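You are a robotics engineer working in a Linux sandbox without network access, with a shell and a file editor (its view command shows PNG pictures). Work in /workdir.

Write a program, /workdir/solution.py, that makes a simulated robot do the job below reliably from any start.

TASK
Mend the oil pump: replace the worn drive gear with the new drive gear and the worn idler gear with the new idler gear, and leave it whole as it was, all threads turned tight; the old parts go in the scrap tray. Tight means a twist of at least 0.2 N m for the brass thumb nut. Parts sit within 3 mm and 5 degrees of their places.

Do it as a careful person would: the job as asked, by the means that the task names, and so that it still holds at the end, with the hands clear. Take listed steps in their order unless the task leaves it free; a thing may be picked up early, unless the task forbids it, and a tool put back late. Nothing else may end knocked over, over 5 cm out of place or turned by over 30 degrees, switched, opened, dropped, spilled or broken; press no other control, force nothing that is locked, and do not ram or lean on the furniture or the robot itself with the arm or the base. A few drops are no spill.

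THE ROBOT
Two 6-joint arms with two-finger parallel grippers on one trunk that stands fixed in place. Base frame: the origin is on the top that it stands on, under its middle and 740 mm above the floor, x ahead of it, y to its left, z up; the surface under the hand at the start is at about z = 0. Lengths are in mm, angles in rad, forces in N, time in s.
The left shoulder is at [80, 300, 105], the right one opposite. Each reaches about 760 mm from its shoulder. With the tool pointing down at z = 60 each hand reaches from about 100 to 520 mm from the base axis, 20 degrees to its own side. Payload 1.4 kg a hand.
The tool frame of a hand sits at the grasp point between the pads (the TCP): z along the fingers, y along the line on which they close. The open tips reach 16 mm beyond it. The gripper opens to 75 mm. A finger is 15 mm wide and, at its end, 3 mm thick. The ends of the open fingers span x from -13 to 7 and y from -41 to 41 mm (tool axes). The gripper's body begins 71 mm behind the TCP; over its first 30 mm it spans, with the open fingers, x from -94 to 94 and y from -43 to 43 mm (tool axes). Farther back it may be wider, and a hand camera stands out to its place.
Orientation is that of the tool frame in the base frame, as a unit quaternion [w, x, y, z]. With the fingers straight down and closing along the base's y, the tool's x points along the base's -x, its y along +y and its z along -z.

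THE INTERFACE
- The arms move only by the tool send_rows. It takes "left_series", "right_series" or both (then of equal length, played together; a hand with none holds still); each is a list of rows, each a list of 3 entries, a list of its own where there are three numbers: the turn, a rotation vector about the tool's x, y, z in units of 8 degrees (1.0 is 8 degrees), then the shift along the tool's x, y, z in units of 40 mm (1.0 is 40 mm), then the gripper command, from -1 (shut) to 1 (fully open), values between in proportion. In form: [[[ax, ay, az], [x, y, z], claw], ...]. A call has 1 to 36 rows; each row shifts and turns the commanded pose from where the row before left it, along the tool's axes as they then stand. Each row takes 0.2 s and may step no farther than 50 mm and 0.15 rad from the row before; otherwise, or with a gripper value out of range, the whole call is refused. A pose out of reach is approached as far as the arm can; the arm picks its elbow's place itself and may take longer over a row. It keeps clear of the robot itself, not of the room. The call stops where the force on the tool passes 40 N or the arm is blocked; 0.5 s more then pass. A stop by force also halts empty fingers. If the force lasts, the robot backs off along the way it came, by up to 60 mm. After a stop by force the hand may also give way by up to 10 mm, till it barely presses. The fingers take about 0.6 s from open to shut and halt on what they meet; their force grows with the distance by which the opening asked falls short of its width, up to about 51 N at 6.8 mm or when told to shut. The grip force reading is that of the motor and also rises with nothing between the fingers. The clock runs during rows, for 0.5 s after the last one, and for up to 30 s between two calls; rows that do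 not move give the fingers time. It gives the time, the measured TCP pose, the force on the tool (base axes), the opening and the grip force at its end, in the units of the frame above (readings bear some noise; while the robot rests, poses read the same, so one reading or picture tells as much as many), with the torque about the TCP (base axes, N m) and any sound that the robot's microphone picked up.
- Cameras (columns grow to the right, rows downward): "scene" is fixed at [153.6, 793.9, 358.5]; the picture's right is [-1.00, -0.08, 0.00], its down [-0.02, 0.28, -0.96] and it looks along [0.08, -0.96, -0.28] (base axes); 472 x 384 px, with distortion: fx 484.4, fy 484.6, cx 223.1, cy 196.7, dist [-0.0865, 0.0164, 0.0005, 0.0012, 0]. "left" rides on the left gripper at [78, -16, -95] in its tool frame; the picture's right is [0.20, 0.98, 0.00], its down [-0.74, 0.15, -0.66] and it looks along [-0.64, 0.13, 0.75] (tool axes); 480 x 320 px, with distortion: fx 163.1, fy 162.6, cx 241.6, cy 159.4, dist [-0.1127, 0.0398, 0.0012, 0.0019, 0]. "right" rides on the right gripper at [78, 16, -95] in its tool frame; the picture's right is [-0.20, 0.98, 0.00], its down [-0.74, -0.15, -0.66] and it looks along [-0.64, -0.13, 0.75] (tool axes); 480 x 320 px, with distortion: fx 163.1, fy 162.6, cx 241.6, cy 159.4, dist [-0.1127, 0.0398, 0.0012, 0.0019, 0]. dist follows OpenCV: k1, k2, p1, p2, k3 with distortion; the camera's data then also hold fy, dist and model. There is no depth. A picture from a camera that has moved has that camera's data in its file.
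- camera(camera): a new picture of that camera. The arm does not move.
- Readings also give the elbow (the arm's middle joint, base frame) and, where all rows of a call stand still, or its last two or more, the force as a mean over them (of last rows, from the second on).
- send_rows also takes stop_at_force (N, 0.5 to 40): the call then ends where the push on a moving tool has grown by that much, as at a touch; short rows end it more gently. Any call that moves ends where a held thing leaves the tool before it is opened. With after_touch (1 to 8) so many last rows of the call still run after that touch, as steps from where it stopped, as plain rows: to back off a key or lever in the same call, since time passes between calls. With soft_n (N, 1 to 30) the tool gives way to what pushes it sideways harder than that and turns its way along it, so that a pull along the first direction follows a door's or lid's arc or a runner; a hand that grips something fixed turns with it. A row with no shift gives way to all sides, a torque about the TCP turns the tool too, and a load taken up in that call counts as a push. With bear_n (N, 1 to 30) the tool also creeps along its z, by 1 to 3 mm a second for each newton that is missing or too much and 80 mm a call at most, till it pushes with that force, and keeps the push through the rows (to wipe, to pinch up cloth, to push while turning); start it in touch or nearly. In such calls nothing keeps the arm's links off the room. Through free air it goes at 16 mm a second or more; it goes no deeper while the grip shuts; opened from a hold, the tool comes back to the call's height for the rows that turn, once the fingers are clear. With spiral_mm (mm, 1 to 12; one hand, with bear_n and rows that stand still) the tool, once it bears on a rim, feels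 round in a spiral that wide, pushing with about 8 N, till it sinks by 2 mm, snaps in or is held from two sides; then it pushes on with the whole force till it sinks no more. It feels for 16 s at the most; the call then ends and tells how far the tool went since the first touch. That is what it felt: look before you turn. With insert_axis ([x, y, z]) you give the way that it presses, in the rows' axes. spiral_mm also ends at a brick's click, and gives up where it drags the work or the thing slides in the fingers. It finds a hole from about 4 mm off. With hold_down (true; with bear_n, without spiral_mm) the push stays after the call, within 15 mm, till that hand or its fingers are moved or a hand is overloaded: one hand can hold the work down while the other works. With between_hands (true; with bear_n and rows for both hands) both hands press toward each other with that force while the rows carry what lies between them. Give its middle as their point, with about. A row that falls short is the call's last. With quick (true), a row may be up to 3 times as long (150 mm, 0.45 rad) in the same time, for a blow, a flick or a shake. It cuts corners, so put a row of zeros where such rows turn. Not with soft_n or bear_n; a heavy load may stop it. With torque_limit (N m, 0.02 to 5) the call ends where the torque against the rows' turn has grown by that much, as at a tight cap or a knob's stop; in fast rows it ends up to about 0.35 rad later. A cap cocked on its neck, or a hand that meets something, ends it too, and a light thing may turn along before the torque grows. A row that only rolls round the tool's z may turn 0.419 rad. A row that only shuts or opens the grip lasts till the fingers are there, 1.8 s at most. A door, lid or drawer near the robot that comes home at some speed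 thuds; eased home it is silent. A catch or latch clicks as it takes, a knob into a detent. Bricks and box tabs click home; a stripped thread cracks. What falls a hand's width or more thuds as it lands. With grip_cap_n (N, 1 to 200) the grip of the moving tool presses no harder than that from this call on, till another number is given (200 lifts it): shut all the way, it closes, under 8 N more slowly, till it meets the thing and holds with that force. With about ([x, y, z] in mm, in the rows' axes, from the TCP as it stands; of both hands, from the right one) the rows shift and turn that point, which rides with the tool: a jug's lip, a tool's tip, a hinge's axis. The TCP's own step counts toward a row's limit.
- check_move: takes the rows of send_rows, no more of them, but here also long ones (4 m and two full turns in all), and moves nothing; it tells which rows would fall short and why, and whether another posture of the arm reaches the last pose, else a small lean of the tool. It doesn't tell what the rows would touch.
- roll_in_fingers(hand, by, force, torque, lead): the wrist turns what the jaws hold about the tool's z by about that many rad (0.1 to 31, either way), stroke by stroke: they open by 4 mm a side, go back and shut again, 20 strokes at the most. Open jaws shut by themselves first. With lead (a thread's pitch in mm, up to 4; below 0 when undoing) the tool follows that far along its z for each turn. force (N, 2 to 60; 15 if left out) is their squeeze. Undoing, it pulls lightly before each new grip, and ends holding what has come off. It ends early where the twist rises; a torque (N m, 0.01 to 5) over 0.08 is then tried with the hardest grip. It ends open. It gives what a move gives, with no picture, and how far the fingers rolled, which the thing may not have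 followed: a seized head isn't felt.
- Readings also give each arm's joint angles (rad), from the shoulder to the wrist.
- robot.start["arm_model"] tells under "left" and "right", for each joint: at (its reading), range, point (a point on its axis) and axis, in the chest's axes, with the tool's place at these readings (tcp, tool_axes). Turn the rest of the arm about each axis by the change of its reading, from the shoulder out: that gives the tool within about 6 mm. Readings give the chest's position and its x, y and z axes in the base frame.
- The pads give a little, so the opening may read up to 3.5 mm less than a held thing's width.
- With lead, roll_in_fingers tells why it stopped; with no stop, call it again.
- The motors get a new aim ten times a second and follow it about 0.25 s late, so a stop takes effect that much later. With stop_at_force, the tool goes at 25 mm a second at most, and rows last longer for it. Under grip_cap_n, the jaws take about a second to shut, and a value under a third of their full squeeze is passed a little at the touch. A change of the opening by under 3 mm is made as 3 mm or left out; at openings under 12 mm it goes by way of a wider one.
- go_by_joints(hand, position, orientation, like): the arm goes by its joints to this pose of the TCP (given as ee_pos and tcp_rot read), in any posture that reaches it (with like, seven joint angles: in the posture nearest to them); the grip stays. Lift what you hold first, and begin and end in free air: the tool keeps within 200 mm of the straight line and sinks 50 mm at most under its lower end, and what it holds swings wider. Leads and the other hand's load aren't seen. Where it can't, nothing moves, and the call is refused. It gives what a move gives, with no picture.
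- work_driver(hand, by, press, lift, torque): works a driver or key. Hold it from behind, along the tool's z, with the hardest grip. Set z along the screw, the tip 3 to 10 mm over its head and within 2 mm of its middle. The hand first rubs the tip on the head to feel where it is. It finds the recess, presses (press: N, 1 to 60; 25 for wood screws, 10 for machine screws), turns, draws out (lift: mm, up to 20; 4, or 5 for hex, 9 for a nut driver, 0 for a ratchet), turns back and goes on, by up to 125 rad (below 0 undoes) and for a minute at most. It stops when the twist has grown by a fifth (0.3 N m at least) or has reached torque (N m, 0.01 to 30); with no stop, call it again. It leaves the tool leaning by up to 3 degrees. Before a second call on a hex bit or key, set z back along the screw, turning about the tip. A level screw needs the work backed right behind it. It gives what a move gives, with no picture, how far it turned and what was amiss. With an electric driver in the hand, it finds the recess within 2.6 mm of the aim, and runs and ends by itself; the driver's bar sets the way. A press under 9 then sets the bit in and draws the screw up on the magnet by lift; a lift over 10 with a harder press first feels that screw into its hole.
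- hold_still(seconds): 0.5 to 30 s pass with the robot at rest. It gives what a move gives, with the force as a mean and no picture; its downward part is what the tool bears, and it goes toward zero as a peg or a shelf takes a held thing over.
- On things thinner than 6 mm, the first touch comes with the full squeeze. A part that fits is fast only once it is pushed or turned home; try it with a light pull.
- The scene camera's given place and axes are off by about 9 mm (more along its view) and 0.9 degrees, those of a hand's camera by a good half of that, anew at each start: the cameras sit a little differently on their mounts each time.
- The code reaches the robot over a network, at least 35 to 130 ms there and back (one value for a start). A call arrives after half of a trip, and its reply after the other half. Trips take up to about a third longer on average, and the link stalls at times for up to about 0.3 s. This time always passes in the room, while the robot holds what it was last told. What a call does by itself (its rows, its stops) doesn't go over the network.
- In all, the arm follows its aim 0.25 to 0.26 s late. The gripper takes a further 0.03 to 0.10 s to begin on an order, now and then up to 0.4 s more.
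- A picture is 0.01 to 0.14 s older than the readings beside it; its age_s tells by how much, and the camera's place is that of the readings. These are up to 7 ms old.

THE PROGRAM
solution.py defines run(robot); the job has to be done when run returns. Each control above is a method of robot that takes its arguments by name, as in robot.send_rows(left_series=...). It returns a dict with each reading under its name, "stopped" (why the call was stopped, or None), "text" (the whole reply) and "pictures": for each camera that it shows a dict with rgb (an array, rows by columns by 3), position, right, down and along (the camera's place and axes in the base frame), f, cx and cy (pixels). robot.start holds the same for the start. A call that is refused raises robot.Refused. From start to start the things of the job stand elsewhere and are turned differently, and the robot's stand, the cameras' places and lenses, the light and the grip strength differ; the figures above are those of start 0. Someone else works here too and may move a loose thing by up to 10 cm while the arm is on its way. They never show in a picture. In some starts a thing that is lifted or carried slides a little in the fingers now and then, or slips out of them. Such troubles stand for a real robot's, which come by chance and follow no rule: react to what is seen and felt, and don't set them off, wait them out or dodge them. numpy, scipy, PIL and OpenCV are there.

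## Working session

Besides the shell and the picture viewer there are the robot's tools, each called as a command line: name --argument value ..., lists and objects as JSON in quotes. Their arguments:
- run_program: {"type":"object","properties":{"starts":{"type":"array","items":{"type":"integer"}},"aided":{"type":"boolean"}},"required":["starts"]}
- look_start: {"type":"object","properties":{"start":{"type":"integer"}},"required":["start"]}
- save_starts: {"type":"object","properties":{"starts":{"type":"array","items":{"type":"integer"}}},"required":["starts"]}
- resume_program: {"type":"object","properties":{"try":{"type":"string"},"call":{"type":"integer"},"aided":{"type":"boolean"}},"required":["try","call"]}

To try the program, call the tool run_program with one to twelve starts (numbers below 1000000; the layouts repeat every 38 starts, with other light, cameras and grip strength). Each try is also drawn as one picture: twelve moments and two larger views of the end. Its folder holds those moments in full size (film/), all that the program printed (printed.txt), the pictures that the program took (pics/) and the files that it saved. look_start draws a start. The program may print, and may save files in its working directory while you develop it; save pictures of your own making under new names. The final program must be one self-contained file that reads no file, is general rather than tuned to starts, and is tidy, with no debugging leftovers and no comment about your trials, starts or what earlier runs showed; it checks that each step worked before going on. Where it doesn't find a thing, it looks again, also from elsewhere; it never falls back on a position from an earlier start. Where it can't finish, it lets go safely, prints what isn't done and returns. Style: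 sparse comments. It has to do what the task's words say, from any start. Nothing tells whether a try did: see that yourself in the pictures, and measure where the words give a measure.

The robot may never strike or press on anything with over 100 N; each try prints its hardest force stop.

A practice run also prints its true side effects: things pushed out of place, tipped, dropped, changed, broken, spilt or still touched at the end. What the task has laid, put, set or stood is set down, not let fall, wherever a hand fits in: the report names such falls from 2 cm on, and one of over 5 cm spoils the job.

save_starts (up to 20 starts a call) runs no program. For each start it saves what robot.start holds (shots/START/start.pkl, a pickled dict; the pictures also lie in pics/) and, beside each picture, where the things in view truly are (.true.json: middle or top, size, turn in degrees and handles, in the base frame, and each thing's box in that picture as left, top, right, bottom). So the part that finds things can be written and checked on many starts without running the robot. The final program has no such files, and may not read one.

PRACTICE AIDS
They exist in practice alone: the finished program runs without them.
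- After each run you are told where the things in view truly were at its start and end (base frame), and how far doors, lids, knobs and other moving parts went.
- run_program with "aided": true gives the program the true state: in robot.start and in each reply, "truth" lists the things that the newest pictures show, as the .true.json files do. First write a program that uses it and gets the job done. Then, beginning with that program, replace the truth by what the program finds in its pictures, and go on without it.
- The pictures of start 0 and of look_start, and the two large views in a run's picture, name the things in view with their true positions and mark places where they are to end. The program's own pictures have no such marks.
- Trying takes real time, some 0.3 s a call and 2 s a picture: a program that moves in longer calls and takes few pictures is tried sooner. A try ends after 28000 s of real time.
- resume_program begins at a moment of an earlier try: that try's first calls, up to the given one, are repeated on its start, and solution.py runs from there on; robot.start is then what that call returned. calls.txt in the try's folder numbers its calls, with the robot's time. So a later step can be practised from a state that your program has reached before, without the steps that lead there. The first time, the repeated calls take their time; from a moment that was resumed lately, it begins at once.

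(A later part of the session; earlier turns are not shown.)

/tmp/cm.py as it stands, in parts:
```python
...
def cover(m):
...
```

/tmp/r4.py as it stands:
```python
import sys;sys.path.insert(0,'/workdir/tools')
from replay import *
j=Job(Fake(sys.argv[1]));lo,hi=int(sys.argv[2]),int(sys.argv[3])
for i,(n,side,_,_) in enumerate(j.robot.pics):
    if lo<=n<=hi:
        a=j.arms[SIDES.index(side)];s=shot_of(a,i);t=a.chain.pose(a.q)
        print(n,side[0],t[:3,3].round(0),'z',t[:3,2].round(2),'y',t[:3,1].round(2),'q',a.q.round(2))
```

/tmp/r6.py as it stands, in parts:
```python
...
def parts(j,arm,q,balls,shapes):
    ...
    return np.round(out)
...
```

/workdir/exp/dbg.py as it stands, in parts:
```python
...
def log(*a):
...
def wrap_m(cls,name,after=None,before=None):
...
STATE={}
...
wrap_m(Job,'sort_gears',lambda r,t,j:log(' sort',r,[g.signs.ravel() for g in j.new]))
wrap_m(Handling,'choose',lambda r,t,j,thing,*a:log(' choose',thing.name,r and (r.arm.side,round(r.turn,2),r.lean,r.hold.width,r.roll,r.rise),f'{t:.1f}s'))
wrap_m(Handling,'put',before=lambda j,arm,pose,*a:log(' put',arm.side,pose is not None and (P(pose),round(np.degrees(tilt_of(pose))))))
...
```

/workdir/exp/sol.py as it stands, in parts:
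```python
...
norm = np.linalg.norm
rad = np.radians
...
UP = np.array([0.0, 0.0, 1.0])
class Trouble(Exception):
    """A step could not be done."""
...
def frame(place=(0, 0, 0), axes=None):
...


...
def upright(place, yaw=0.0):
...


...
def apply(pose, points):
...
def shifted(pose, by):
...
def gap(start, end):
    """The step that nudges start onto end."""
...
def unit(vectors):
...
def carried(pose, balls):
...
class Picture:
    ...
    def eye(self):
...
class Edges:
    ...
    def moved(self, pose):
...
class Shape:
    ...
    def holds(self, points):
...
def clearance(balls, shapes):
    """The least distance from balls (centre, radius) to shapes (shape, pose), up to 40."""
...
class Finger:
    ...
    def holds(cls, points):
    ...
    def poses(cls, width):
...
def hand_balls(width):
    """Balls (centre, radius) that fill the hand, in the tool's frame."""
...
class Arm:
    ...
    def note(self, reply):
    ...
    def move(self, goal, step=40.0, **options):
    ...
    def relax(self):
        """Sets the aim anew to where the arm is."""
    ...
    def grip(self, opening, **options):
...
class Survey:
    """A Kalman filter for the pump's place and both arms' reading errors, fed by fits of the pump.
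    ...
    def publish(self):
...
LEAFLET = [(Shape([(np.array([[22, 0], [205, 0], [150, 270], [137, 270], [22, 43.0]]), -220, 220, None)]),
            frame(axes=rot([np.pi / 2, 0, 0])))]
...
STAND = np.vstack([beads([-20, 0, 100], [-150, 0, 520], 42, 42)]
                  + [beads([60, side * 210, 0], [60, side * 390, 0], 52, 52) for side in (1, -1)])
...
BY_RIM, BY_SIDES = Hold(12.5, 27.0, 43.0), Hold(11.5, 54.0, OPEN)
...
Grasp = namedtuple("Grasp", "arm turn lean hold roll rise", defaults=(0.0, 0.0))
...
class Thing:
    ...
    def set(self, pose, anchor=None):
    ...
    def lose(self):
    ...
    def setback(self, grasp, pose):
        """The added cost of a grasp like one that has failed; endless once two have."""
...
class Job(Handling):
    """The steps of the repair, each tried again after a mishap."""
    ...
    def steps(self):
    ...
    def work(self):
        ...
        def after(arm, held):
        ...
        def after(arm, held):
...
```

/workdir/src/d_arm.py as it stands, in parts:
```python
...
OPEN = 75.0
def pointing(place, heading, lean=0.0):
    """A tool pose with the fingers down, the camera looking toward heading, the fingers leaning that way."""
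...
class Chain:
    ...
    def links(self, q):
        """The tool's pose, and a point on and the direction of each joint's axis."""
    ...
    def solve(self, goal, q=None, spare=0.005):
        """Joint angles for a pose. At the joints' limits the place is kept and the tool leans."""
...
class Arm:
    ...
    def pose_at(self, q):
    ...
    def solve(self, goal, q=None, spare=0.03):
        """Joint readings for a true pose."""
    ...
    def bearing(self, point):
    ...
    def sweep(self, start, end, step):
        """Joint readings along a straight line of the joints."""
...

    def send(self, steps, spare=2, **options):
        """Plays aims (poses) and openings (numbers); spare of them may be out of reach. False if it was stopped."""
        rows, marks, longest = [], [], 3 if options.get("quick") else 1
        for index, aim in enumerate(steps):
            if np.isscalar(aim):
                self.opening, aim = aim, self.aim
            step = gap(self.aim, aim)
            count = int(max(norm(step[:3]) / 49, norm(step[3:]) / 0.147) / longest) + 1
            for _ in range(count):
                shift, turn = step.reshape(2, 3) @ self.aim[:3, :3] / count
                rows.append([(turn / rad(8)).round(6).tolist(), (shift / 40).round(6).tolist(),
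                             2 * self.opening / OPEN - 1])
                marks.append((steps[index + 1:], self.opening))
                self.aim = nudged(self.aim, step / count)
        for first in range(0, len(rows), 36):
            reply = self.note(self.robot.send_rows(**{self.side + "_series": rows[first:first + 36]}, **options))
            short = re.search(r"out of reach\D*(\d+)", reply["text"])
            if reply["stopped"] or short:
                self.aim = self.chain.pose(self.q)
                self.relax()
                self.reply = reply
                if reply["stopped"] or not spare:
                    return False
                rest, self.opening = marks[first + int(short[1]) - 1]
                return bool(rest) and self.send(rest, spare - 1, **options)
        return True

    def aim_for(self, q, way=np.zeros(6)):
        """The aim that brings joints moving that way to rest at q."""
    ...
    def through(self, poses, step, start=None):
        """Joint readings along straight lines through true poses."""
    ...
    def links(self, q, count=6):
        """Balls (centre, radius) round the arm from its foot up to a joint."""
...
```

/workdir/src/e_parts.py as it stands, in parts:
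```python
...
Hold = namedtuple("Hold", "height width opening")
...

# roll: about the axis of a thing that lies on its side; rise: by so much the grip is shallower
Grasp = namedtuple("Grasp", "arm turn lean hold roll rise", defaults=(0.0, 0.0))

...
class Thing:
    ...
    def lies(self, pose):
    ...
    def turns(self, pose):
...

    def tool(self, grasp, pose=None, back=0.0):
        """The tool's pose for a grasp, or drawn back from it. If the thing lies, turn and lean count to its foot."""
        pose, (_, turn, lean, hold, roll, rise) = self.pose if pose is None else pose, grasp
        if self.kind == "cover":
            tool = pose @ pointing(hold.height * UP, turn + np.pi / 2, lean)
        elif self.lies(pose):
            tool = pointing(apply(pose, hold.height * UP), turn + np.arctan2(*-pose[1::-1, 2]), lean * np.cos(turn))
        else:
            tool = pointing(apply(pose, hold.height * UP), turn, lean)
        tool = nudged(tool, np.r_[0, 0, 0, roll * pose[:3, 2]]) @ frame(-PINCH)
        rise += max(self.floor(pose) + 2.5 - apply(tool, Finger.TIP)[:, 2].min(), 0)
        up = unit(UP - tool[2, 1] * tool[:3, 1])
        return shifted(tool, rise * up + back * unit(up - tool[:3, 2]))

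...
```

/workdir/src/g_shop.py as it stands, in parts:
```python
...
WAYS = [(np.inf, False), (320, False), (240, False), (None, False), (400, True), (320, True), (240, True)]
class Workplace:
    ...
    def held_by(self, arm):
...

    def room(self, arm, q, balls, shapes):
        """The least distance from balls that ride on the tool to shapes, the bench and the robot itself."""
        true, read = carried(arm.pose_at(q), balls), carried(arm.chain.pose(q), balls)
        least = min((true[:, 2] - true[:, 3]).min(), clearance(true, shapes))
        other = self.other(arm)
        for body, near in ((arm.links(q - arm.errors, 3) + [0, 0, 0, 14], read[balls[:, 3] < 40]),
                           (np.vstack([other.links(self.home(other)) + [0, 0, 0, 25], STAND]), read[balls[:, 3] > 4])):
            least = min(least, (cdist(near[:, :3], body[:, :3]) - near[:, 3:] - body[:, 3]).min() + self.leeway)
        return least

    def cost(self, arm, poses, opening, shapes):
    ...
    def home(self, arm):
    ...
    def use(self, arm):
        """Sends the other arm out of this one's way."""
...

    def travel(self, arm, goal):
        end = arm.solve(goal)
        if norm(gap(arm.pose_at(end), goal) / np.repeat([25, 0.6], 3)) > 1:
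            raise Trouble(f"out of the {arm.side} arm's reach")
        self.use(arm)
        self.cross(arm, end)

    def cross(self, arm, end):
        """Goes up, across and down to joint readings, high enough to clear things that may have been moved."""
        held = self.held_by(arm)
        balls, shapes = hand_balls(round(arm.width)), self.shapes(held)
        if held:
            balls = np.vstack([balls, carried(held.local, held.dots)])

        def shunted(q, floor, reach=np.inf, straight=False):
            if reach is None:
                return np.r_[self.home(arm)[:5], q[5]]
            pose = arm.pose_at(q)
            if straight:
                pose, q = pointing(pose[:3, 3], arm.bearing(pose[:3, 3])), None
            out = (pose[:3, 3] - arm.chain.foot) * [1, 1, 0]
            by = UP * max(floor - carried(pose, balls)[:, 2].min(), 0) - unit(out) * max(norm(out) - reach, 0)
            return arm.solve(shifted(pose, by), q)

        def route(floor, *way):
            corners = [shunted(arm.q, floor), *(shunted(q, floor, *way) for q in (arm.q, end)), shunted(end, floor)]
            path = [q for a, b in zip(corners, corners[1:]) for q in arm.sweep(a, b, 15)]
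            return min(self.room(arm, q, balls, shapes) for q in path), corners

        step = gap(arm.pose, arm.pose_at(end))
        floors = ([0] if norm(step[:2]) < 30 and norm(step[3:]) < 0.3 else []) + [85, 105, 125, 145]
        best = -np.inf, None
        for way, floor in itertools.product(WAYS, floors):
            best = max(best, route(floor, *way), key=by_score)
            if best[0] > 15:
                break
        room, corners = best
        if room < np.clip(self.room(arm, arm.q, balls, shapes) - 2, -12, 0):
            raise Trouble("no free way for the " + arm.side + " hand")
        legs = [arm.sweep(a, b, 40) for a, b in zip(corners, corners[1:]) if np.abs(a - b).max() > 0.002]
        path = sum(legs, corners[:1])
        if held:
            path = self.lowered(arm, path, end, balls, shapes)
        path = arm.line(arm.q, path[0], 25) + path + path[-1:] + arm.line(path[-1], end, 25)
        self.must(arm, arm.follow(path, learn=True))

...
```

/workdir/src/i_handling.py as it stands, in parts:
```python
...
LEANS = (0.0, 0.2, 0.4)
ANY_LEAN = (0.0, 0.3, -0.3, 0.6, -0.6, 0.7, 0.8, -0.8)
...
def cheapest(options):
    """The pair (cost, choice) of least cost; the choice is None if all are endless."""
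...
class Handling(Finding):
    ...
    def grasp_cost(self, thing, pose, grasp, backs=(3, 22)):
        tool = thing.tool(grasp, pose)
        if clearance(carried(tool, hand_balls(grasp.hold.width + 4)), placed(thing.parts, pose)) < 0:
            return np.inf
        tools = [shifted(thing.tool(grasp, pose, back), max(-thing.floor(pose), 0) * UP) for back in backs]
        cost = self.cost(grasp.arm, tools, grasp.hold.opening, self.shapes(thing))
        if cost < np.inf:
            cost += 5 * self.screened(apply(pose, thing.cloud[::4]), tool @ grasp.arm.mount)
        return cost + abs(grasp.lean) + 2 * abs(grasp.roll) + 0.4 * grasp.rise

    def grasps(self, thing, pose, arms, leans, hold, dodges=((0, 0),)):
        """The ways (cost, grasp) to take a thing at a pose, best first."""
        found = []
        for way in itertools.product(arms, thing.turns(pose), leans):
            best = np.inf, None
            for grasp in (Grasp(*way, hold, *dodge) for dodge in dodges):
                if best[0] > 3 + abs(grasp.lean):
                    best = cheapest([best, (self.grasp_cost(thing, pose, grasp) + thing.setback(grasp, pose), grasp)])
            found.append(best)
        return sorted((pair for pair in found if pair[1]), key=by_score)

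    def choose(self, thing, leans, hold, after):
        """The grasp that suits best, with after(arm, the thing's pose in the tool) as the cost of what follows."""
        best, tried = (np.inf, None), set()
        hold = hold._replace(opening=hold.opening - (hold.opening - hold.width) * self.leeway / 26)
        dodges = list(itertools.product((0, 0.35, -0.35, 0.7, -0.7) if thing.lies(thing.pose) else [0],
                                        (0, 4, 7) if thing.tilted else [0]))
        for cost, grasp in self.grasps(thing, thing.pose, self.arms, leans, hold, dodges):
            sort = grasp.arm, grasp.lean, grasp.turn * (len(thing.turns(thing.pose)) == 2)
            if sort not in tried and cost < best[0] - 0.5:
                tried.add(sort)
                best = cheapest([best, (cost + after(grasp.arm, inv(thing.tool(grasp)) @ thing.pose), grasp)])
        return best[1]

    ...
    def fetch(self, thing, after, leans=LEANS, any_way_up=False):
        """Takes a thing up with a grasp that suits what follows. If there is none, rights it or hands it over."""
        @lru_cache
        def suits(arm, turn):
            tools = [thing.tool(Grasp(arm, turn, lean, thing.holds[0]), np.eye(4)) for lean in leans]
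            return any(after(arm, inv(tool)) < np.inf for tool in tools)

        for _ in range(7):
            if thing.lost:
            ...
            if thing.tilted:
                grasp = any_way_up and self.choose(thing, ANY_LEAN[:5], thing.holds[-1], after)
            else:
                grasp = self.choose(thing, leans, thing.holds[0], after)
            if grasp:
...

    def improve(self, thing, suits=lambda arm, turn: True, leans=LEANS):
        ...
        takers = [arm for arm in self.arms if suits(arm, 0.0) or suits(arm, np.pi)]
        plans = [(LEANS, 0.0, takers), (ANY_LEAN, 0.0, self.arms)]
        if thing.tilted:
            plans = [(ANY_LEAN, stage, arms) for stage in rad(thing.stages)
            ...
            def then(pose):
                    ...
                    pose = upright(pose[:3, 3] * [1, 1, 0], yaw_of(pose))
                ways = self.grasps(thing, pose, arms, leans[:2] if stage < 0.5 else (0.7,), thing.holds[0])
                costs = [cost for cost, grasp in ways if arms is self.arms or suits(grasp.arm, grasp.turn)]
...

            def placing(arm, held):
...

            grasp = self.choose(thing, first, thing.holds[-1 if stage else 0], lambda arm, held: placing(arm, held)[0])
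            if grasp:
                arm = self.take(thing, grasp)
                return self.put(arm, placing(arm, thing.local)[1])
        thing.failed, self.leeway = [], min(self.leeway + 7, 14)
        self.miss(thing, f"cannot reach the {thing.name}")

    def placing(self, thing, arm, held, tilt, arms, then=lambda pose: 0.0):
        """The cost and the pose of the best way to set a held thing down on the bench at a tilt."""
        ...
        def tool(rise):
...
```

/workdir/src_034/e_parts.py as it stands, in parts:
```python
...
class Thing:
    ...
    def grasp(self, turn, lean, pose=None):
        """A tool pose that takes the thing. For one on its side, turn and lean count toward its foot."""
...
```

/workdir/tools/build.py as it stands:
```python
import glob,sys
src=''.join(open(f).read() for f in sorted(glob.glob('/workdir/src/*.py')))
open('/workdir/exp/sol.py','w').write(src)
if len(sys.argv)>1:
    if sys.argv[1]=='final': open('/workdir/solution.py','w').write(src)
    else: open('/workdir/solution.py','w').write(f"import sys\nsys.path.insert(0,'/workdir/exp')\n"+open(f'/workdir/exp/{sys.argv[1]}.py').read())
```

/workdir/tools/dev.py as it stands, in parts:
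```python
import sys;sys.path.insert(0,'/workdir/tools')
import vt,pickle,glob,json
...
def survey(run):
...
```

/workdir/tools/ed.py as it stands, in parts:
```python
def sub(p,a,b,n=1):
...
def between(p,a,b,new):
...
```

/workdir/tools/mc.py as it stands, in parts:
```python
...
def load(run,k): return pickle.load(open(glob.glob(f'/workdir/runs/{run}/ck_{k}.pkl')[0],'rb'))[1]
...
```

```bash
cd /workdir && cat tools/ed.py && cp -r src src_053 && cat > /tmp/e1.py <<'EOF'
import sys;sys.path.insert(0,'/workdir/tools')
from ed import *
def rep(f,a,b):
    p='/workdir/src/'+f;s=open(p).read();assert s.count(a)==1,(f,a,s.count(a));open(p,'w').write(s.replace(a,b))
rep('d_arm.py','''    def send(self, steps, spare=2, **options):''','''    def row(self, aim, step):
        shift, turn = step.reshape(2, 3) @ aim[:3, :3]
        return [(turn / rad(8)).round(6).tolist(), (shift / 40).round(6).tolist(), 2 * self.opening / OPEN - 1]

    def allows(self, poses):
        """Whether the robot's own check lets the tool come through true poses to the last of them."""
        path = [*np.linspace(self.q, self.solve(poses[0]), 12)[1:]]
        path += self.through(poses[1:], 15, path[-1])
        aims = [self.aim, *map(self.chain.pose, path[:-1]), self.aim_for(path[-1], np.sign(path[-1] - path[-2]))]
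        rows = [self.row(a, gap(a, b)) for a, b in zip(aims, aims[1:])]
        return f" {len(rows)} (" not in self.robot.check_move(**{self.side + "_series": rows})["text"]

    def send(self, steps, spare=2, **options):''')
rep('d_arm.py','''                shift, turn = step.reshape(2, 3) @ self.aim[:3, :3] / count
                rows.append([(turn / rad(8)).round(6).tolist(), (shift / 40).round(6).tolist(),
                             2 * self.opening / OPEN - 1])
''','''                rows.append(self.row(self.aim, step / count))
''')
rep('g_shop.py','''    def room(self, arm, q, balls, shapes):
        """The least distance from balls that ride on the tool to shapes, the bench and the robot itself."""
        true, read = carried(arm.pose_at(q), balls), carried(arm.chain.pose(q), balls)
        least = min((true[:, 2] - true[:, 3]).min(), clearance(true, shapes))
        other = self.other(arm)
        for body, near in ((arm.links(q - arm.errors, 3) + [0, 0, 0, 14], read[balls[:, 3] < 40]),
                           (np.vstack([other.links(self.home(other)) + [0, 0, 0, 25], STAND]), read[balls[:, 3] > 4])):
            least = min(least, (cdist(near[:, :3], body[:, :3]) - near[:, 3:] - body[:, 3]).min() + self.leeway)
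        return least
''','''    def own_room(self, arm, q, balls):
        """About how far balls that ride on the tool are from where the robot keeps clear of itself."""
        read, other = carried(arm.chain.pose(q), balls), self.other(arm)
        pairs = ((arm.links(q - arm.errors, 3) + [0, 0, 0, 14], read[balls[:, 3] < 40]),
                 (np.vstack([other.links(self.home(other)) + [0, 0, 0, 25], STAND]), read[balls[:, 3] > 4]))
        return min((cdist(near[:, :3], body[:, :3]) - near[:, 3:] - body[:, 3]).min() for body, near in pairs)

    def room(self, arm, q, balls, shapes):
        """The least distance from balls that ride on the tool to shapes, the bench and the robot itself."""
        true = carried(arm.pose_at(q), balls)
        return min((true[:, 2] - true[:, 3]).min(), clearance(true, shapes), self.own_room(arm, q, balls) + self.leeway)
''')
s=open('/workdir/src/g_shop.py').read()
a=s.index('    def travel(self');b=s.index('        legs = [arm.sweep(a, b, 40)')
s=s[:a]+'''    def travel(self, arm, goal):
        end = arm.solve(goal)
        if norm(gap(arm.pose_at(end), goal) / np.repeat([25, 0.6], 3)) > 1:
            raise Trouble(f"out of the {arm.side} arm's reach")
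        if not self.held_by(arm) and self.route(arm, end, self.home(arm), hand_balls(OPEN), self.shapes())[0] < 2:
            raise Trouble(f"the {arm.side} hand would have no way back")
        self.use(arm)
        self.cross(arm, end)

    def route(self, arm, start, end, balls, shapes):
        """The room to spare on, and the corners of, a way across that clears things that may have been moved."""
        def shunted(q, floor, reach=np.inf, straight=False):
            if reach is None:
                return np.r_[self.home(arm)[:5], q[5]]
            pose = arm.pose_at(q)
            if straight:
                pose, q = pointing(pose[:3, 3], arm.bearing(pose[:3, 3])), None
            out = (pose[:3, 3] - arm.chain.foot) * [1, 1, 0]
            by = UP * max(floor - carried(pose, balls)[:, 2].min(), 0) - unit(out) * max(norm(out) - reach, 0)
            return arm.solve(shifted(pose, by), q)

        step = gap(arm.pose_at(start), arm.pose_at(end))
        floors = ([0] if norm(step[:2]) < 30 and norm(step[3:]) < 0.3 else []) + [85, 105, 125, 145]
        best = -np.inf, None
        for way, floor in itertools.product(WAYS, floors):
            corners = [shunted(start, floor), *(shunted(q, floor, *way) for q in (start, end)), shunted(end, floor)]
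            path = [q for a, b in zip(corners, corners[1:]) for q in arm.sweep(a, b, 15)]
            best = max(best, (min(self.room(arm, q, balls, shapes) for q in path), corners), key=by_score)
            if best[0] > 15:
                break
        return best[0] - np.clip(self.room(arm, start, balls, shapes) - 2, -12, 0), best[1]

    def cross(self, arm, end):
        """Goes up, across and down to joint readings."""
        held = self.held_by(arm)
        balls, shapes = hand_balls(round(arm.width)), self.shapes(held)
        if held:
            balls = np.vstack([balls, carried(held.local, held.dots)])
        spare, corners = self.route(arm, arm.q, end, balls, shapes)
        if spare < 0:
            raise Trouble(f"no free way for the {arm.side} hand")
'''+s[b:]
open('/workdir/src/g_shop.py','w').write(s)
rep('i_handling.py','''    def grasps(self, thing, pose, arms, leans, hold, dodges=((0, 0),)):''','''    def allowed(self, thing, grasp):
        """Close by the robot, its own check has the last word on a grasp."""
        arm = grasp.arm
        if self.own_room(arm, arm.solve(thing.tool(grasp)), hand_balls(OPEN)) > 40:
            return True
        self.use(arm)
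        return arm.allows([thing.tool(grasp, back=back) for back in (90, 45, -2)])

    def grasps(self, thing, pose, arms, leans, hold, dodges=((0, 0),), allowed=lambda thing, grasp: True):''')
rep('i_handling.py','''                if best[0] > 3 + abs(grasp.lean):
                    best = cheapest([best, (self.grasp_cost(thing, pose, grasp) + thing.setback(grasp, pose), grasp)])
''','''                if best[0] > 3 + abs(grasp.lean):
                    cost = self.grasp_cost(thing, pose, grasp) + thing.setback(grasp, pose)
                    if cost < best[0] and allowed(thing, grasp):
                        best = cost, grasp
''')
rep('i_handling.py','''self.grasps(thing, thing.pose, self.arms, leans, hold, dodges):''','''self.grasps(thing, thing.pose, self.arms, leans, hold, dodges, self.allowed):''')
EOF
python3 /tmp/e1.py && python3 tools/build.py && awk 'length>120' src/*.py; cat exp/harness.py | head -70
```

```text
def sub(p,a,b,n=1):
    p='/workdir/'+p;s=open(p).read();assert s.count(a)>=1,(p,a);open(p,'w').write(s.replace(a,b) if n==0 else s.replace(a,b,n))
def between(p,a,b,new):
    p='/workdir/'+p;s=open(p).read();i=s.index(a);j=s.index(b,i) if b else len(s);open(p,'w').write(s[:i]+new+s[j:])
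"""Development only: records calls, keeps checkpoints."""
import pickle,glob,os,json,traceback,numpy as np
np.set_printoptions(precision=2,suppress=True,linewidth=200)
DEG=np.array([1,1,1,57.296,57.296,57.296])
REC=None
def _rec(): return REC
class Rec:
    def __init__(s,robot):
        global REC
        REC=s;s.robot=robot;s.start=robot.start;s.Refused=robot.Refused;s.n=0;s.log=[];s.shots=[];s.truth={};s.last=None
        s.seen(robot.start)
    def __reduce__(s): return (_rec,())
    def seen(s,r):
        t=r.get('truth')
        if t: s.raw_truth=t
    def __getattr__(s,name):
        f=getattr(s.robot,name)
        def call(**k):
            r=f(**k);s.n+=1;s.seen(r)
            s.log.append((s.n,name,k,{a:b for a,b in r.items() if a!='pictures'}))
            if name!='camera' and 'time_s' in r: s.last=r
            return r
        return call
    def keep(s,tag,picture,**k):
        s.shots.append(dict(tag=tag,n=s.n,rgb=picture.rgb,pose=picture.pose.copy(),raw=dict(f=picture.focal[0],fy=picture.focal[1],cx=picture.centre[0],cy=picture.centre[1],dist=picture.dist),hand=list(picture.hand),truth=getattr(s,'raw_truth',None),**k))
    def checkpoint(s,name,state):
        pickle.dump((s.n,state),open(f'ck_{name}.pkl','wb'));print('CHECKPOINT',name,'call',s.n)
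    def restore(s,run,name):
        s.n,state=pickle.load(open(glob.glob(f'/workdir/runs/{run}*/ck_{name}.pkl')[0],'rb'));return state
    def save(s): pickle.dump(dict(log=s.log,shots=s.shots),open('data.pkl','wb'))
def guarded(f):
    def run(robot):
        rec=Rec(robot)
        try: f(rec)
        except Exception: print(traceback.format_exc())
        finally: rec.save()
    return run
def show(tag,a,goal=None):
    from sol import gap
    r=a.reply;h=a.side
    print(f"[{REC.n} {r['time_s']}] {tag} {h[0]}",a.pose[:3,3],'' if goal is None else gap(goal,a.pose)*DEG,'F',r[h+'_force'],r[h+'_torque'],'w',r[h+'_width'],r[h+'_grip_force'],r['stopped'] or '')
def extra(r):
    "the reply's text without the plain readings"
    return ' | '.join(l for l in r['text'].split('\n') if not l.startswith(('left_','right_','chest','time_s')))
def tr(*names):
    for t in REC.raw_truth:
        if any(n in t['name'] for n in names): print('      truth',t['name'],t.get('centre',t.get('top')),'yaw',t.get('yaw'),'tilt',t.get('tilt'),t.get('foot_top_z'))
```

```bash
cd /workdir && cat > /tmp/e2.py <<'EOF'
import sys;sys.path.insert(0,'/workdir/tools')
from ed import *
between('src/d_arm.py','    def allows(self','        aims = [self.aim,','''    def allows(self, poses):
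        """Whether the robot's own check lets the tool come through true poses to the last of them."""
        path = [*np.linspace(self.q, self.solve(poses[0]), 12)[1:], *map(self.solve, poses[1:])]
''')
sub('src/i_handling.py','for back in (90, 45, -2)])','for back in (90, 45, 20, -2)])')
EOF
python3 /tmp/e2.py; python3 /tmp/r4.py 054_start1041 440 700 | cut -c1-120 | head -60; head -12 runs/054_start1041/printed.txt; wc -l runs/054_start1041/calls.txt; grep -c camera runs/054_start1041/calls.txt; ls runs/054_start1041/pics/*.png | wc -l
```

```text
443 l [131. 131. 116.] z [-0.12 -0.26 -0.96] y [ 0.82 -0.58  0.05] q [ 1.18 -0.44  2.19  1.2   1.36 -0.99]
448 l [131.  97. 115.] z [ 0.01 -0.06 -1.  ] y [-0.22  0.97 -0.06] q [ 1.02 -0.23  2.07  1.25  1.55  1.25]
452 l [204. 229. 115.] z [ 0.07 -0.27 -0.96] y [1.   0.07 0.05] q [ 0.46 -0.53  2.23  1.25  1.36 -1.02]
456 l [155. 171. 116.] z [ 0.27 -0.02 -0.96] y [-0.12  0.99 -0.05] q [ 0.92 -0.53  2.23  1.25  1.78  1.02]
459 l [224. 208. 113.] z [ 0.04 -0.02 -1.  ] y [-0.78  0.62 -0.05] q [ 0.29 -0.33  2.14  1.28  1.56  1.19]
464 l [281.  26. 115.] z [-0.03 -0.28 -0.96] y [ 0.97 -0.23  0.04] q [ 0.89  0.21  1.61  1.11  1.37 -0.89]
467 l [293.  -1. 113.] z [ 0.02 -0.04 -1.  ] y [-0.56  0.83 -0.04] q [0.79 0.4  1.39 1.31 1.56 1.39]
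470 l [209.  69. 130.] z [ 0.13 -0.21 -0.97] y [ 0.84  0.54 -0.  ] q [ 1.   -0.06  1.85  1.1   1.57 -0.01]
474 r [ 141. -171.  114.] z [-0.16 -0.06 -0.99] y [-0.07  1.   -0.05] q [ 0.76 -0.21  2.09  1.41  1.5   0.68]
477 r [ 100. -170.  110.] z [-0.05 -0.08 -1.  ] y [-0.45  0.89 -0.05] q [ 1.08 -0.31  2.16  1.38  1.56  0.61]
482 r [  62. -179.  111.] z [ 0.02 -0.09 -1.  ] y [-0.62 -0.78  0.05] q [ 1.79 -0.38  2.21  1.41  1.57 -0.68]
485 r [  40. -142.  108.] z [-0.21  0.02 -0.98] y [-0.52 -0.85  0.09] q [ 1.7  -0.37  2.18  1.29  1.37 -0.88]
489 r [ -24. -154.  110.] z [ 0.14  0.14 -0.98] y [-0.83  0.56 -0.04] q [ 2.06 -0.38  2.17  1.29  1.76  1.07]
493 r [ -55. -135.  111.] z [ 0.16 -0.02 -0.99] y [ 0.25 -0.97  0.06] q [ 2.43 -0.07  1.99  1.37  1.66 -0.96]
Trying to fit the new drive gear: the new drive gear slipped out
Trying to fit the new idler gear: the new idler gear slipped out
Trying to fit the new idler gear: no free way for the right hand
Trying to fit the new idler gear: no free way for the right hand
Trying to fit the new idler gear: no free way for the right hand
Trying to fit the new idler gear: no free way for the right hand
Trying to fit the new idler gear: no free way for the right hand
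Trying to fit the new idler gear: no free way for the right hand
Trying to fit the new idler gear: no free way for the right hand
Trying to fit the new idler gear: no free way for the right hand
Trying to fit the new idler gear: no free way for the right hand
Trying to fit the new idler gear: no free way for the right hand
558 runs/054_start1041/calls.txt
110
113
```

```bash
cd /workdir && paste <(grep camera runs/054_start1041/calls.txt | awk '{print $1,$2}') <(ls runs/054_start1041/pics/*.png | xargs -n1 basename | sort -n | grep -v '^000') | tail -24 | tr '\n' ';'; echo; python3 /tmp/r4.py 054_start1041 380 442 | cut -c1-120
cat > exp/y_state.py <<'EOF'
from dbg import *
def rebuild(rec,start):
    S=pickle.load(open(f'/workdir/exp/state_{start}.pkl','rb'));rec.start=pickle.load(open(f'/workdir/shots/{start}/start.pkl','rb'))
    j=Job(rec);STATE['job']=j;r=rec.hold_still(seconds=.5)
    for a,m in zip(j.arms,S['mounts']): a.note(r);a.mount=m;a.goal=a.q;a.opening=a.width;a.relax()
    j.survey=Survey(j.arms,np.eye(4));j.survey.state,j.survey.spread=S['state'],S['spread'];j.survey.publish()
    j.fixtures+=[(LEAFLET[0][0],p) for p in S['leaf']];j.plain,j.busy=S['plain'],S['busy'];j.tray.set(S['tray'])
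    for g in j.new: g.set(j.survey.pose@g.seat,j.survey)
    for g,x in zip(j.worn,(-30,30)): g.set(j.tray.pose@frame([x,0,4]),j.tray)
    j.active=max(j.arms,key=lambda a:norm(a.q-j.home(a)));return j
wrap_m(Handling,'allowed',lambda r,t,j,thing,g:t>.1 and log('  allowed',r,g.arm.side,round(g.turn,1),g.lean,g.roll,g.rise))
@guarded
def run(rec):
    t=rec.robot.start['time_s']
    if t>1050:
        j=rebuild(rec,1037);first=10
        for x in (j.cover,j.nuts[0]): x.set(j.survey.pose@x.seat,j.survey)
        j.nuts[1].set(upright([94,-186,0]));j.nuts[1].lose()
    else:
        j=rebuild(rec,1041);first=7
        rec.camera(camera='scene');T=rec.raw_truth;log([(t['name'],t.get('centre')) for t in T])
        nuts=[t for t in T if 'nut' in t['name']];c=next(t for t in T if 'cover' in t['name'])
        for n,t in zip(j.nuts,nuts): n.set(upright([*t['centre'][:2],0]))
        j.cover.set(upright([*c['centre'][:2],0],np.radians(c['yaw']+90)))
        j.new[1].set(upright([93,98,30]));j.new[1].lose()
    STATE['k']=first-1;steps=j.steps()[first:];j.steps=lambda:steps
    Job.__getstate__=lambda s:{k:v for k,v in s.__dict__.items() if k!='steps'}
    j.work()
EOF
python3 tools/build.py y_state
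```

```text
347 686.8	391_left.png;358 702.4	402_left.png;364 711.9	409_left.png;367 714.3	412_left.png;369 716.6	414_left.png;378 728.0	423_left.png;382 741.9	427_left.png;386 751.6	432_left.png;389 758.9	435_left.png;393 774.7	439_left.png;397 788.7	443_left.png;401 802.0	448_left.png;405 815.0	452_left.png;409 826.9	456_left.png;412 831.5	459_left.png;416 851.2	464_left.png;419 857.7	467_left.png;422 863.0	470_left.png;426 885.0	474_right.png;429 888.5	477_right.png;433 902.2	482_right.png;436 906.4	485_right.png;440 921.8	489_right.png;444 932.7	493_right.png;
381 l [345. 158.  52.] z [ 0.04 -0.03 -1.  ] y [0.74 0.67 0.01] q [ 0.5   0.31  1.75  1.03  1.56 -0.34]
384 l [345. 159.  85.] z [ 0.04 -0.03 -1.  ] y [0.74 0.67 0.01] q [ 0.5   0.29  1.64  1.16  1.56 -0.34]
386 l [212. -47. 170.] z [ 0.05 -0.12 -0.99] y [ 1.   -0.04  0.05] q [ 1.2   0.5   1.    1.51  1.57 -0.41]
389 l [216. -48. 140.] z [ 0.02 -0.05 -1.  ] y [ 1.   -0.03  0.02] q [ 1.2   0.57  1.02  1.5   1.57 -0.41]
391 l [215. -46. 130.] z [ 0.02 -0.14 -0.99] y [ 1.   -0.03  0.02] q [ 1.18  0.45  1.23  1.32  1.53 -0.42]
402 l [214. -48.  91.] z [ 0.01 -0.05 -1.  ] y [ 1.   -0.03  0.01] q [ 1.19  0.54  1.26  1.29  1.56 -0.4 ]
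409 l [ 81.  93. 102.] z [ 0.17 -0.13 -0.98] y [ 0.44  0.9  -0.04] q [ 1.42 -0.29  2.15  1.13  1.72  0.96]
412 l [86. 88. 84.] z [ 0.18 -0.14 -0.97] y [ 0.43  0.9  -0.05] q [ 1.4  -0.28  2.21  1.04  1.72  0.95]
414 l [88. 86. 59.] z [ 0.18 -0.13 -0.97] y [ 0.44  0.9  -0.04] q [ 1.39 -0.25  2.29  0.94  1.72  0.94]
423 l [ 49. 117. 157.] z [ 0.19 -0.2  -0.96] y [ 0.6   0.8  -0.05] q [ 1.62 -0.41  2.    1.35  1.77  0.96]
427 l [121. 125. 155.] z [-0.14 -0.25 -0.96] y [ 0.78 -0.62  0.05] q [ 1.24 -0.41  2.01  1.35  1.36 -0.99]
432 l [163. 101. 152.] z [-0.07 -0.06 -1.  ] y [-0.16  0.99 -0.05] q [ 0.85 -0.11  1.84  1.41  1.47  1.01]
435 l [139.  94. 155.] z [-0.23 -0.07 -0.97] y [ 0.1  -0.99  0.05] q [ 1.21 -0.22  1.88  1.49  1.33 -1.84]
439 l [ 57. 117. 116.] z [ 0.2  -0.19 -0.96] y [ 0.54  0.84 -0.06] q [ 1.57 -0.44  2.18  1.2   1.77  0.98]
```

resume_program --try "054_start1037" --call 574 --aided true

```text
start 1037: the program ran to its end; ended at 3801 s after 6867 calls; force stops 0; side effects: none; picture: runs/057_start1037/film.png
truly, at the start (base frame, mm): new drive gear middle [411.0, 233.0, 34.0], turned -154.0 degrees; new idler gear middle [420.0, 66.0, 25.0], turned -89.0 degrees; pump cover middle [320.0, -150.0, 79.0], turned -90.0 degrees; brass thumb nut middle [320.0, -88.0, 95.0], turned -90.0 degrees; brass thumb nut middle [320.0, -212.0, 95.0], turned -90.0 degrees; worn drive gear middle [320.0, -134.0, 69.0], turned -90.0 degrees; scrap tray top [263.0, -376.0, 4.0], turned -97.0 degrees; scrap tray middle [263.0, -376.0, 15.0], turned -97.0 degrees; leaflet middle [624.0, -23.0, 133.0], turned -72.0 degrees; exhaust valve box middle [60.0, -550.0, 14.0], turned -96.0 degrees
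truly, at the end (base frame, mm): new drive gear middle [320.0, -134.0, 69.0], turned 162.0 degrees; pump cover middle [320.0, -150.0, 79.0], turned -90.0 degrees; brass thumb nut middle [320.0, -88.0, 95.0], turned -102.0 degrees; brass thumb nut middle [77.0, -181.0, 12.0], turned 167.0 degrees; worn drive gear middle [249.0, -345.0, 38.0], turned 144.0 degrees; worn idler gear middle [277.0, -410.0, 29.0], turned -76.0 degrees; scrap tray top [263.0, -376.0, 4.0], turned -97.0 degrees; scrap tray middle [263.0, -376.0, 15.0], turned -97.0 degrees; exhaust valve box middle [60.0, -550.0, 14.0], turned -96.0 degrees
Trying to screw a thumb nut tight: cannot reach the thumb nut
Trying to screw a thumb nut tight: cannot reach the thumb nut
Trying to screw a thumb nut tight: cannot reach the thumb nut
Trying to screw a thumb nut tight: cannot reach the thumb nut
Trying to screw a thumb nut tight: cannot reach the thumb nut
Trying to screw a thumb nut tight: cannot reach the thumb nut
Trying to screw a thumb nut tight: cannot reach the thumb nut
Trying to screw a thumb nut tight: cannot reach the thumb nut
Trying to screw a thumb nut tight: cannot reach the thumb nut
Trying to screw a thumb nut tight: cannot reach the thumb nut
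Trying to screw a thumb nut tight: cannot reach the thumb nut
Trying to screw a thumb nut tight: cannot reach the thumb nut
Trying to screw a thumb nut tight: cannot reach the thumb nut
Trying to screw a thumb nut tight: cannot reach the thumb nut
Trying to screw a thumb nut tight: cannot reach the thumb nut
Trying to screw a thumb nut tight: cannot reach the thumb nut
Trying to screw a thumb nut tight: cannot reach the thumb nut
Trying to screw a thumb nut tight: cannot reach the thumb nut
Trying to screw a thumb nut tight: cannot reach the thumb nut
Trying to screw a thumb nut tight: cannot reach the thumb nut
Not done: screw a thumb nut tight; see that the pump is whole
```

```bash
cd /workdir && grep -v allowed runs/057_start1037/log.txt | head -24 | cut -c1-220; grep allowed runs/057_start1037/log.txt | cut -d' ' -f5- | sort | uniq -c | sort -rn | awk '{print $3}' | uniq -c | head; grep allowed runs/057_start1037/log.txt | cut -d' ' -f5- | sort -u | awk '{print $2,$3,$4,$5}' | uniq -c | head -40
```

```text
[3 1100] STEP screw a thumb nut tight
[29 1171]   judge #6 thumb nut [  76. -172.    0.] 2 0.2s spare 0.10 [0.46 0.38 0.67 0.48 0.65 0.5  0.46 0.69 0.65] [  77. -176.   12.] tilt 2 [1.61 1.49 1.61 1.49]
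[29 1171]   judge #6 thumb nut [  76. -172.    0.] 11 2.2s spare 0.31 [0.71 0.54 0.91 0.57 0.94 0.55 0.72 0.91 0.95] [  77. -177.   11.] tilt 48 [2.39 1.77 2.39 1.77]
[29 1171]  FOUND [('thumb nut', array([  77., -177.,   11.]), 48, 'NoneType', 'T[77.0, -181.0] z-8.0 y167.0 t46')]
[29 1171]   strokes left [0. 0.]
[29 1171]   strokes right [-1.6  2. ]
[29 1171]   strokes right [-1.6  2. ]
[46 1184]  choose thumb nut None 10.9s
[63 1190]  choose thumb nut None 7.2s
[80 1197]  choose thumb nut None 7.1s
[97 1204]  choose thumb nut None 7.0s
[114 1210]  choose thumb nut None 7.0s
[131 1217]  choose thumb nut None 7.0s
[148 1223]  choose thumb nut None 7.2s
[148 1223] PRINT Trying to screw a thumb nut tight: cannot reach the thumb nut
[176 1300]   judge #13 thumb nut [  76. -172.    0.] 2 0.2s spare 0.05 [0.52 0.37 0.68 0.51 0.46 0.35 0.51 0.68 0.46] [  75. -173.   12.] tilt 1 [1.49 1.35 1.49 1.35]
[176 1300]   judge #13 thumb nut [  76. -172.    0.] 11 2.3s spare 0.23 [0.7  0.43 0.94 0.56 0.69 0.47 0.7  0.93 0.7 ] [  76. -174.   10.] tilt 45 [2.17 1.55 2.17 1.55]
[176 1300]  FOUND [('thumb nut', array([  76., -174.,   10.]), 45, 'NoneType', 'T[77.0, -181.0] z-8.0 y167.0 t46')]
[176 1300]   strokes left [0. 0.]
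[176 1300]   strokes right [-1.6  2. ]
[176 1300]   strokes right [-1.6  2. ]
[212 1317]  choose thumb nut None 16.8s
[247 1325]  choose thumb nut None 10.5s
[282 1333]  choose thumb nut None 10.6s
     53 False
      1 False left 0.0 -0.3
      5 False left 0.0 0.0
     10 False left 0.0 0.3
      5 False right 0.0 -0.3
      2 False right 0.0 -0.6
      5 False right 0.0 0.0
      2 False right 0.0 0.3
      5 False right 3.1 -0.3
      5 False right 3.1 -0.6
      3 False right 3.1 -0.8
      5 False right 3.1 0.0
      5 False right 3.1 0.3
```

```bash
cd /workdir && cat > exp/y_guard.py <<'EOF'
from sol import *
import pickle,time
def run(robot):
    j=Job(robot)
    for arm in j.arms: arm.move(pointing([250, arm.chain.foot[1], 160], 0, -0.1))
    for arm in j.arms: j.cross(arm,j.home(arm));arm.grip(43.)
    nut=j.nuts[0];balls=hand_balls(43);out=[]
    for p in ([77,-177],[110,-200],[60,-150],[27,111],[125,-300],[70,-70]):
        nut.set(upright([*p,0]))
        for arm in j.arms:
            for lean in (0,.2,.4,.6,.8,1.0,-.2,-.4,-.6,-.8):
                s=''
                for turn in np.arange(24)*np.pi/12:
                    g=Grasp(arm,turn,lean,BY_RIM);t=nut.tool(g);q=arm.solve(t)
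                    if norm(gap(arm.pose_at(q),t)*[1,1,1,100,100,100])>2 or q[2]<.5: s+=' ';continue
                    o=j.own_room(arm,q,balls);true=carried(t,balls)
                    if o<-45 or clearance(true,j.fixtures)<-10: s+='.';continue
                    if (true[:,2]-true[:,3]).min()<1: s+='_';continue
                    a=arm.allows([nut.tool(g,back=b) for b in (90,45,20,0)])
                    out.append((p,arm.side,lean,turn,q,a))
                    s+=('Y' if o>0 else 'y') if a else ('N' if o>0 else 'n')
                if 'y' in s.lower(): print(p,arm.side[0],f'{lean:5.1f}',s)
    pickle.dump(out,open('guard.pkl','wb'))
EOF
python3 tools/build.py y_guard
```

```text
(no output)
```

run_program --starts '[1037]' --aided true

```text
start 1037: the program ran to its end; ended at 75 s after 938 calls; force stops 0; side effects: none; picture: runs/058_start1037/film.png
truly, at the start (base frame, mm): new drive gear middle [411.0, 233.0, 34.0], turned -154.0 degrees; new idler gear middle [420.0, 66.0, 25.0], turned -89.0 degrees; pump cover middle [320.0, -150.0, 79.0], turned -90.0 degrees; brass thumb nut middle [320.0, -88.0, 95.0], turned -90.0 degrees; brass thumb nut middle [320.0, -212.0, 95.0], turned -90.0 degrees; worn drive gear middle [320.0, -134.0, 69.0], turned -90.0 degrees; scrap tray top [263.0, -376.0, 4.0], turned -97.0 degrees; scrap tray middle [263.0, -376.0, 15.0], turned -97.0 degrees; leaflet middle [624.0, -23.0, 133.0], turned -72.0 degrees; exhaust valve box middle [60.0, -550.0, 14.0], turned -96.0 degrees
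truly, at the end (base frame, mm): new drive gear middle [411.0, 233.0, 34.0], turned -154.0 degrees; new idler gear middle [420.0, 66.0, 25.0], turned -89.0 degrees; pump cover middle [320.0, -150.0, 79.0], turned -90.0 degrees; brass thumb nut middle [320.0, -88.0, 95.0], turned -90.0 degrees; brass thumb nut middle [320.0, -212.0, 95.0], turned -90.0 degrees; worn drive gear middle [320.0, -134.0, 69.0], turned -90.0 degrees; scrap tray top [263.0, -376.0, 4.0], turned -97.0 degrees; scrap tray middle [263.0, -376.0, 15.0], turned -97.0 degrees; exhaust valve box middle [60.0, -550.0, 14.0], turned -96.0 degrees
  nNNYYN...nn
[77, -177] r  -0.2 nnnnynnnnnnnnnn.    .nnn
[77, -177] r  -0.4 nnnnyyyn.nnnnnnn.  .nnnn
[77, -177] r  -0.6 nnnnyyy...nnnnnn. ..nnnn
[110, -200] l   0.0  yy        nn           
[110, -200] l   0.8 n            NYYNnnnnnnn
[110, -200] l  -0.2  yn        nn           
[110, -200] l  -0.4  ny       nnn           
[110, -200] l  -0.6  NY       nnn           
[110, -200] r   0.0 nyy....nnnnnnn     .nnnn
[110, -200] r  -0.2 nyy....nnnnnnn.   ..nnnn
[110, -200] r  -0.4 nyyyynnnnnnnnn.....nnnnN
[110, -200] r  -0.6 yyyyynnnnnnnnn.. ..nnnNn
[60, -150] l   0.4 nn         nnnnnNY....nn
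[60, -150] l   0.6 n           nnNYYY....Nn
[60, -150] l   0.8 y           yyYYYY....yn
[60, -150] l  -0.2 nny       yynnn       nn
[60, -150] l  -0.4 nyY       nnnn         n
[60, -150] l  -0.6 nyY       nnn           
[60, -150] r   0.0 nnnyyynnnyynnnn       nn
[60, -150] r   0.2 nnnny...nnnnnnn       nn
[60, -150] r   0.6 nnnnn...nnnny           
[60, -150] r  -0.2 nnyYyyyynnnynnnn     nnn
[60, -150] r  -0.4 nyYYynN...nnnnnnn   nnnn
[60, -150] r  -0.6 nyYYYN....nnnnnnn. .nnnn
[27, 111] l   0.0 YY       YYYNNn.....NYYY
[27, 111] l   0.2 YY        YYYYynnnynNYYY
[27, 111] l   0.4 Y          YYYYYnnnyYYYY
[27, 111] l   0.6            YYYYNnnnyYYYY
[27, 111] l   0.8             YYYnnnnyYYY 
[27, 111] l  -0.2 YYN      YYYNnn.....NNYY
[27, 111] l  -0.4 YYnn    nYYNNN.......NYY
[27, 111] l  -0.6 YYnn    nYNNNN.......NYY
[27, 111] r   0.0 YYn....nNYYYYYn        Y
[27, 111] r   0.2 YYy....nYYYYYYy        Y
[27, 111] r   0.4 YYY.....YYYYYY         Y
[27, 111] r   0.6 Yyn....NNNYYYY          
[27, 111] r   0.8 NNn.....NNYYY           
[27, 111] r  -0.2 YYNynn  NNNYNnn       YY
[27, 111] r  -0.4 YYn        NNN.       YY
[27, 111] r  -0.6 YY          NN..      YY
[125, -300] r  -0.4 ....nnn..... .....nyy...
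[70, -70] l   0.0 yYY       ...NYYYYYy....
[70, -70] l   0.2 yY         nnNYYYYYn....
[70, -70] l   0.4 YN         NNNYYNNNY....
[70, -70] l   0.6 nN          YYYYNNNN....
[70, -70] l   0.8 .           YYYYNN......
[70, -70] l  -0.2 yYY       ...NYYYYYYyyyy
[70, -70] l  -0.4 YYY       ...NYN     YYY
[70, -70] l  -0.6 YYY       ....N        Y
[70, -70] r   0.0 yYYYYN.......NY       ..
[70, -70] r   0.2 yYYYYYnnnnnnnN        ..
[70, -70] r   0.4 YNYYYYNNYYYNNY         .
[70, -70] r   0.6 yNNYynnnYYYYY           
[70, -70] r   0.8 .NYYynnnyYYY            
[70, -70] r  -0.2 yYYYYN.......NN      yyy
[70, -70] r  -0.4 YYYYNN.......NYY     YYY
[70, -70] r  -0.6 YYYYN.........Yy     YYY
```

```bash
cd /workdir && cat > /tmp/e3.py <<'EOF'
import sys;sys.path.insert(0,'/workdir/tools')
from ed import *
sub('src/e_parts.py','''# roll: about the axis of a thing that lies on its side; rise: by so much the grip is shallower
Grasp = namedtuple("Grasp", "arm turn lean hold roll rise", defaults=(0.0, 0.0))''','''# rise: by so much the grip is shallower; roll, skew: about the axis of a thing that lies on its side, and across it
Grasp = namedtuple("Grasp", "arm turn lean hold rise roll skew", defaults=(0.0, 0.0, 0.0))''')
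sub('src/e_parts.py','(_, turn, lean, hold, roll, rise) =','(_, turn, lean, hold, rise, roll, skew) =')
sub('src/e_parts.py','''            tool = pointing(apply(pose, hold.height * UP), turn + np.arctan2(*-pose[1::-1, 2]), lean * np.cos(turn))
''','''            heading = turn + skew + np.arctan2(*-pose[1::-1, 2])
            tool = pointing(apply(pose, hold.height * UP), heading, lean * np.cos(turn))
''')
sub('src/e_parts.py','''    def tool(self, grasp, pose=None, back=0.0):''','''    def manners(self, hold, leeway):
        """The holds, rises, rolls and skews with which it may be taken where it is."""
        body, slants = self.parts[0][0], [(0, 0)]
        if self.lies(self.pose):
            slants += [(roll, 0) for roll in (0.35, -0.35, 0.7, -0.7)]
            slants += [(0, skew) for skew in (0.4, -0.4, 0.8, -0.8) if leeway and hold is self.holds[-1]]
        play = (hold.opening - hold.width) * max(1 - leeway / 26, 0.45)
        for (roll, skew), rise in itertools.product(slants, (0, 4, 7) if self.tilted else [0]):
            width = hold.width * np.cos(skew) + (body.high - body.low)[2] * abs(np.sin(skew))
            yield Hold(hold.height, width, width + play), rise, roll, skew

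    def tool(self, grasp, pose=None, back=0.0):''')
sub('src/i_handling.py','return cost + abs(grasp.lean) + 2 * abs(grasp.roll) + 0.4 * grasp.rise','return cost + abs(grasp.lean) + 0.4 * grasp.rise + 2 * abs(grasp.roll) + 4 * abs(grasp.skew)')
between('src/i_handling.py','    def grasps(self','            sort = grasp.arm','''    def grasps(self, thing, pose, arms, leans, manners, allowed=lambda thing, grasp: True):
        """The ways (cost, grasp) to take a thing at a pose, best first."""
        found = []
        for way in itertools.product(arms, thing.turns(pose), leans):
            best = np.inf, None
            for grasp in (Grasp(*way, *manner) for manner in manners):
                if best[0] > 3 + abs(grasp.lean):
                    cost = self.grasp_cost(thing, pose, grasp) + thing.setback(grasp, pose)
                    if cost < best[0] and allowed(thing, grasp):
                        best = cost, grasp
            found.append(best)
        return sorted((pair for pair in found if pair[1]), key=by_score)

    def at_hand(self, thing, leans, hold):
        """The ways to take a thing where it is."""
        return self.grasps(thing, thing.pose, self.arms, leans, list(thing.manners(hold, self.leeway)), self.allowed)

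    def choose(self, thing, ways, after):
        """The grasp that suits best, with after(arm, the thing's pose in the tool) as the cost of what follows."""
        best, tried = (np.inf, None), set()
        for cost, grasp in ways:
''')
sub('src/i_handling.py','self.choose(thing, ANY_LEAN[:5], thing.holds[-1], after)','self.choose(thing, self.at_hand(thing, ANY_LEAN[:5], thing.holds[-1]), after)')
sub('src/i_handling.py','self.choose(thing, leans, thing.holds[0], after)','self.choose(thing, self.at_hand(thing, leans, thing.holds[0]), after)')
sub('src/i_handling.py','''        plans = [(LEANS, 0.0, takers), (ANY_LEAN, 0.0, self.arms)]
''','''        at_hand = lru_cache(self.at_hand)
        plans = [(LEANS, 0.0, takers), (ANY_LEAN, 0.0, self.arms)]
''')
sub('src/i_handling.py','(0.7,), thing.holds[0])','(0.7,), [thing.holds[:1]])')
sub('src/i_handling.py','''            grasp = self.choose(thing, first, thing.holds[-1 if stage else 0], lambda arm, held: placing(arm, held)[0])
''','''            ways = at_hand(thing, first, thing.holds[-1 if stage else 0])
            grasp = self.choose(thing, ways, lambda arm, held: placing(arm, held)[0])
''')
sub('src/i_handling.py','min(self.leeway + 7, 14)','min(self.leeway + 8, 24)')
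sub('src/g_shop.py','            if best[0] > 15:','            if best[0] > 15 + self.leeway:')
sub('exp/dbg.py','r.hold.width,r.roll,r.rise)','round(r.hold.width),r.rise,r.roll,r.skew)')
sub('exp/y_state.py',"t>.1 and log('  allowed',r,g.arm.side,round(g.turn,1),g.lean,g.roll,g.rise)","r and t>.1 and log('  allowed',r,g.arm.side,round(g.turn,1),g.lean,g.rise,g.roll,g.skew)")
EOF
python3 /tmp/e3.py; python3 tools/build.py y_state; awk 'length>120' src/*.py; grep -n "Grasp(" src/*.py | cut -c1-140
```

```text
src/i_handling.py:46:            for grasp in (Grasp(*way, *manner) for manner in manners):
src/i_handling.py:115:            tools = [thing.tool(Grasp(arm, turn, lean, thing.holds[0]), np.eye(4)) for lean in leans]
src/j_job.py:137:        costs = [self.cost(arm, [nut.tool(Grasp(arm, heading, 0, TURNING), seat, z) for z in (1, 16)],
src/j_job.py:149:            grasp = Grasp(arm, start + share * (end - start), 0, TURNING)
src/j_job.py:174:        self.close_on(nut, Grasp(arm, (low + high) / 2, 0.0, TURNING))
src/j_job.py:229:            self.close_on(nut, Grasp(arm, low, 0.0, TURNING))
```

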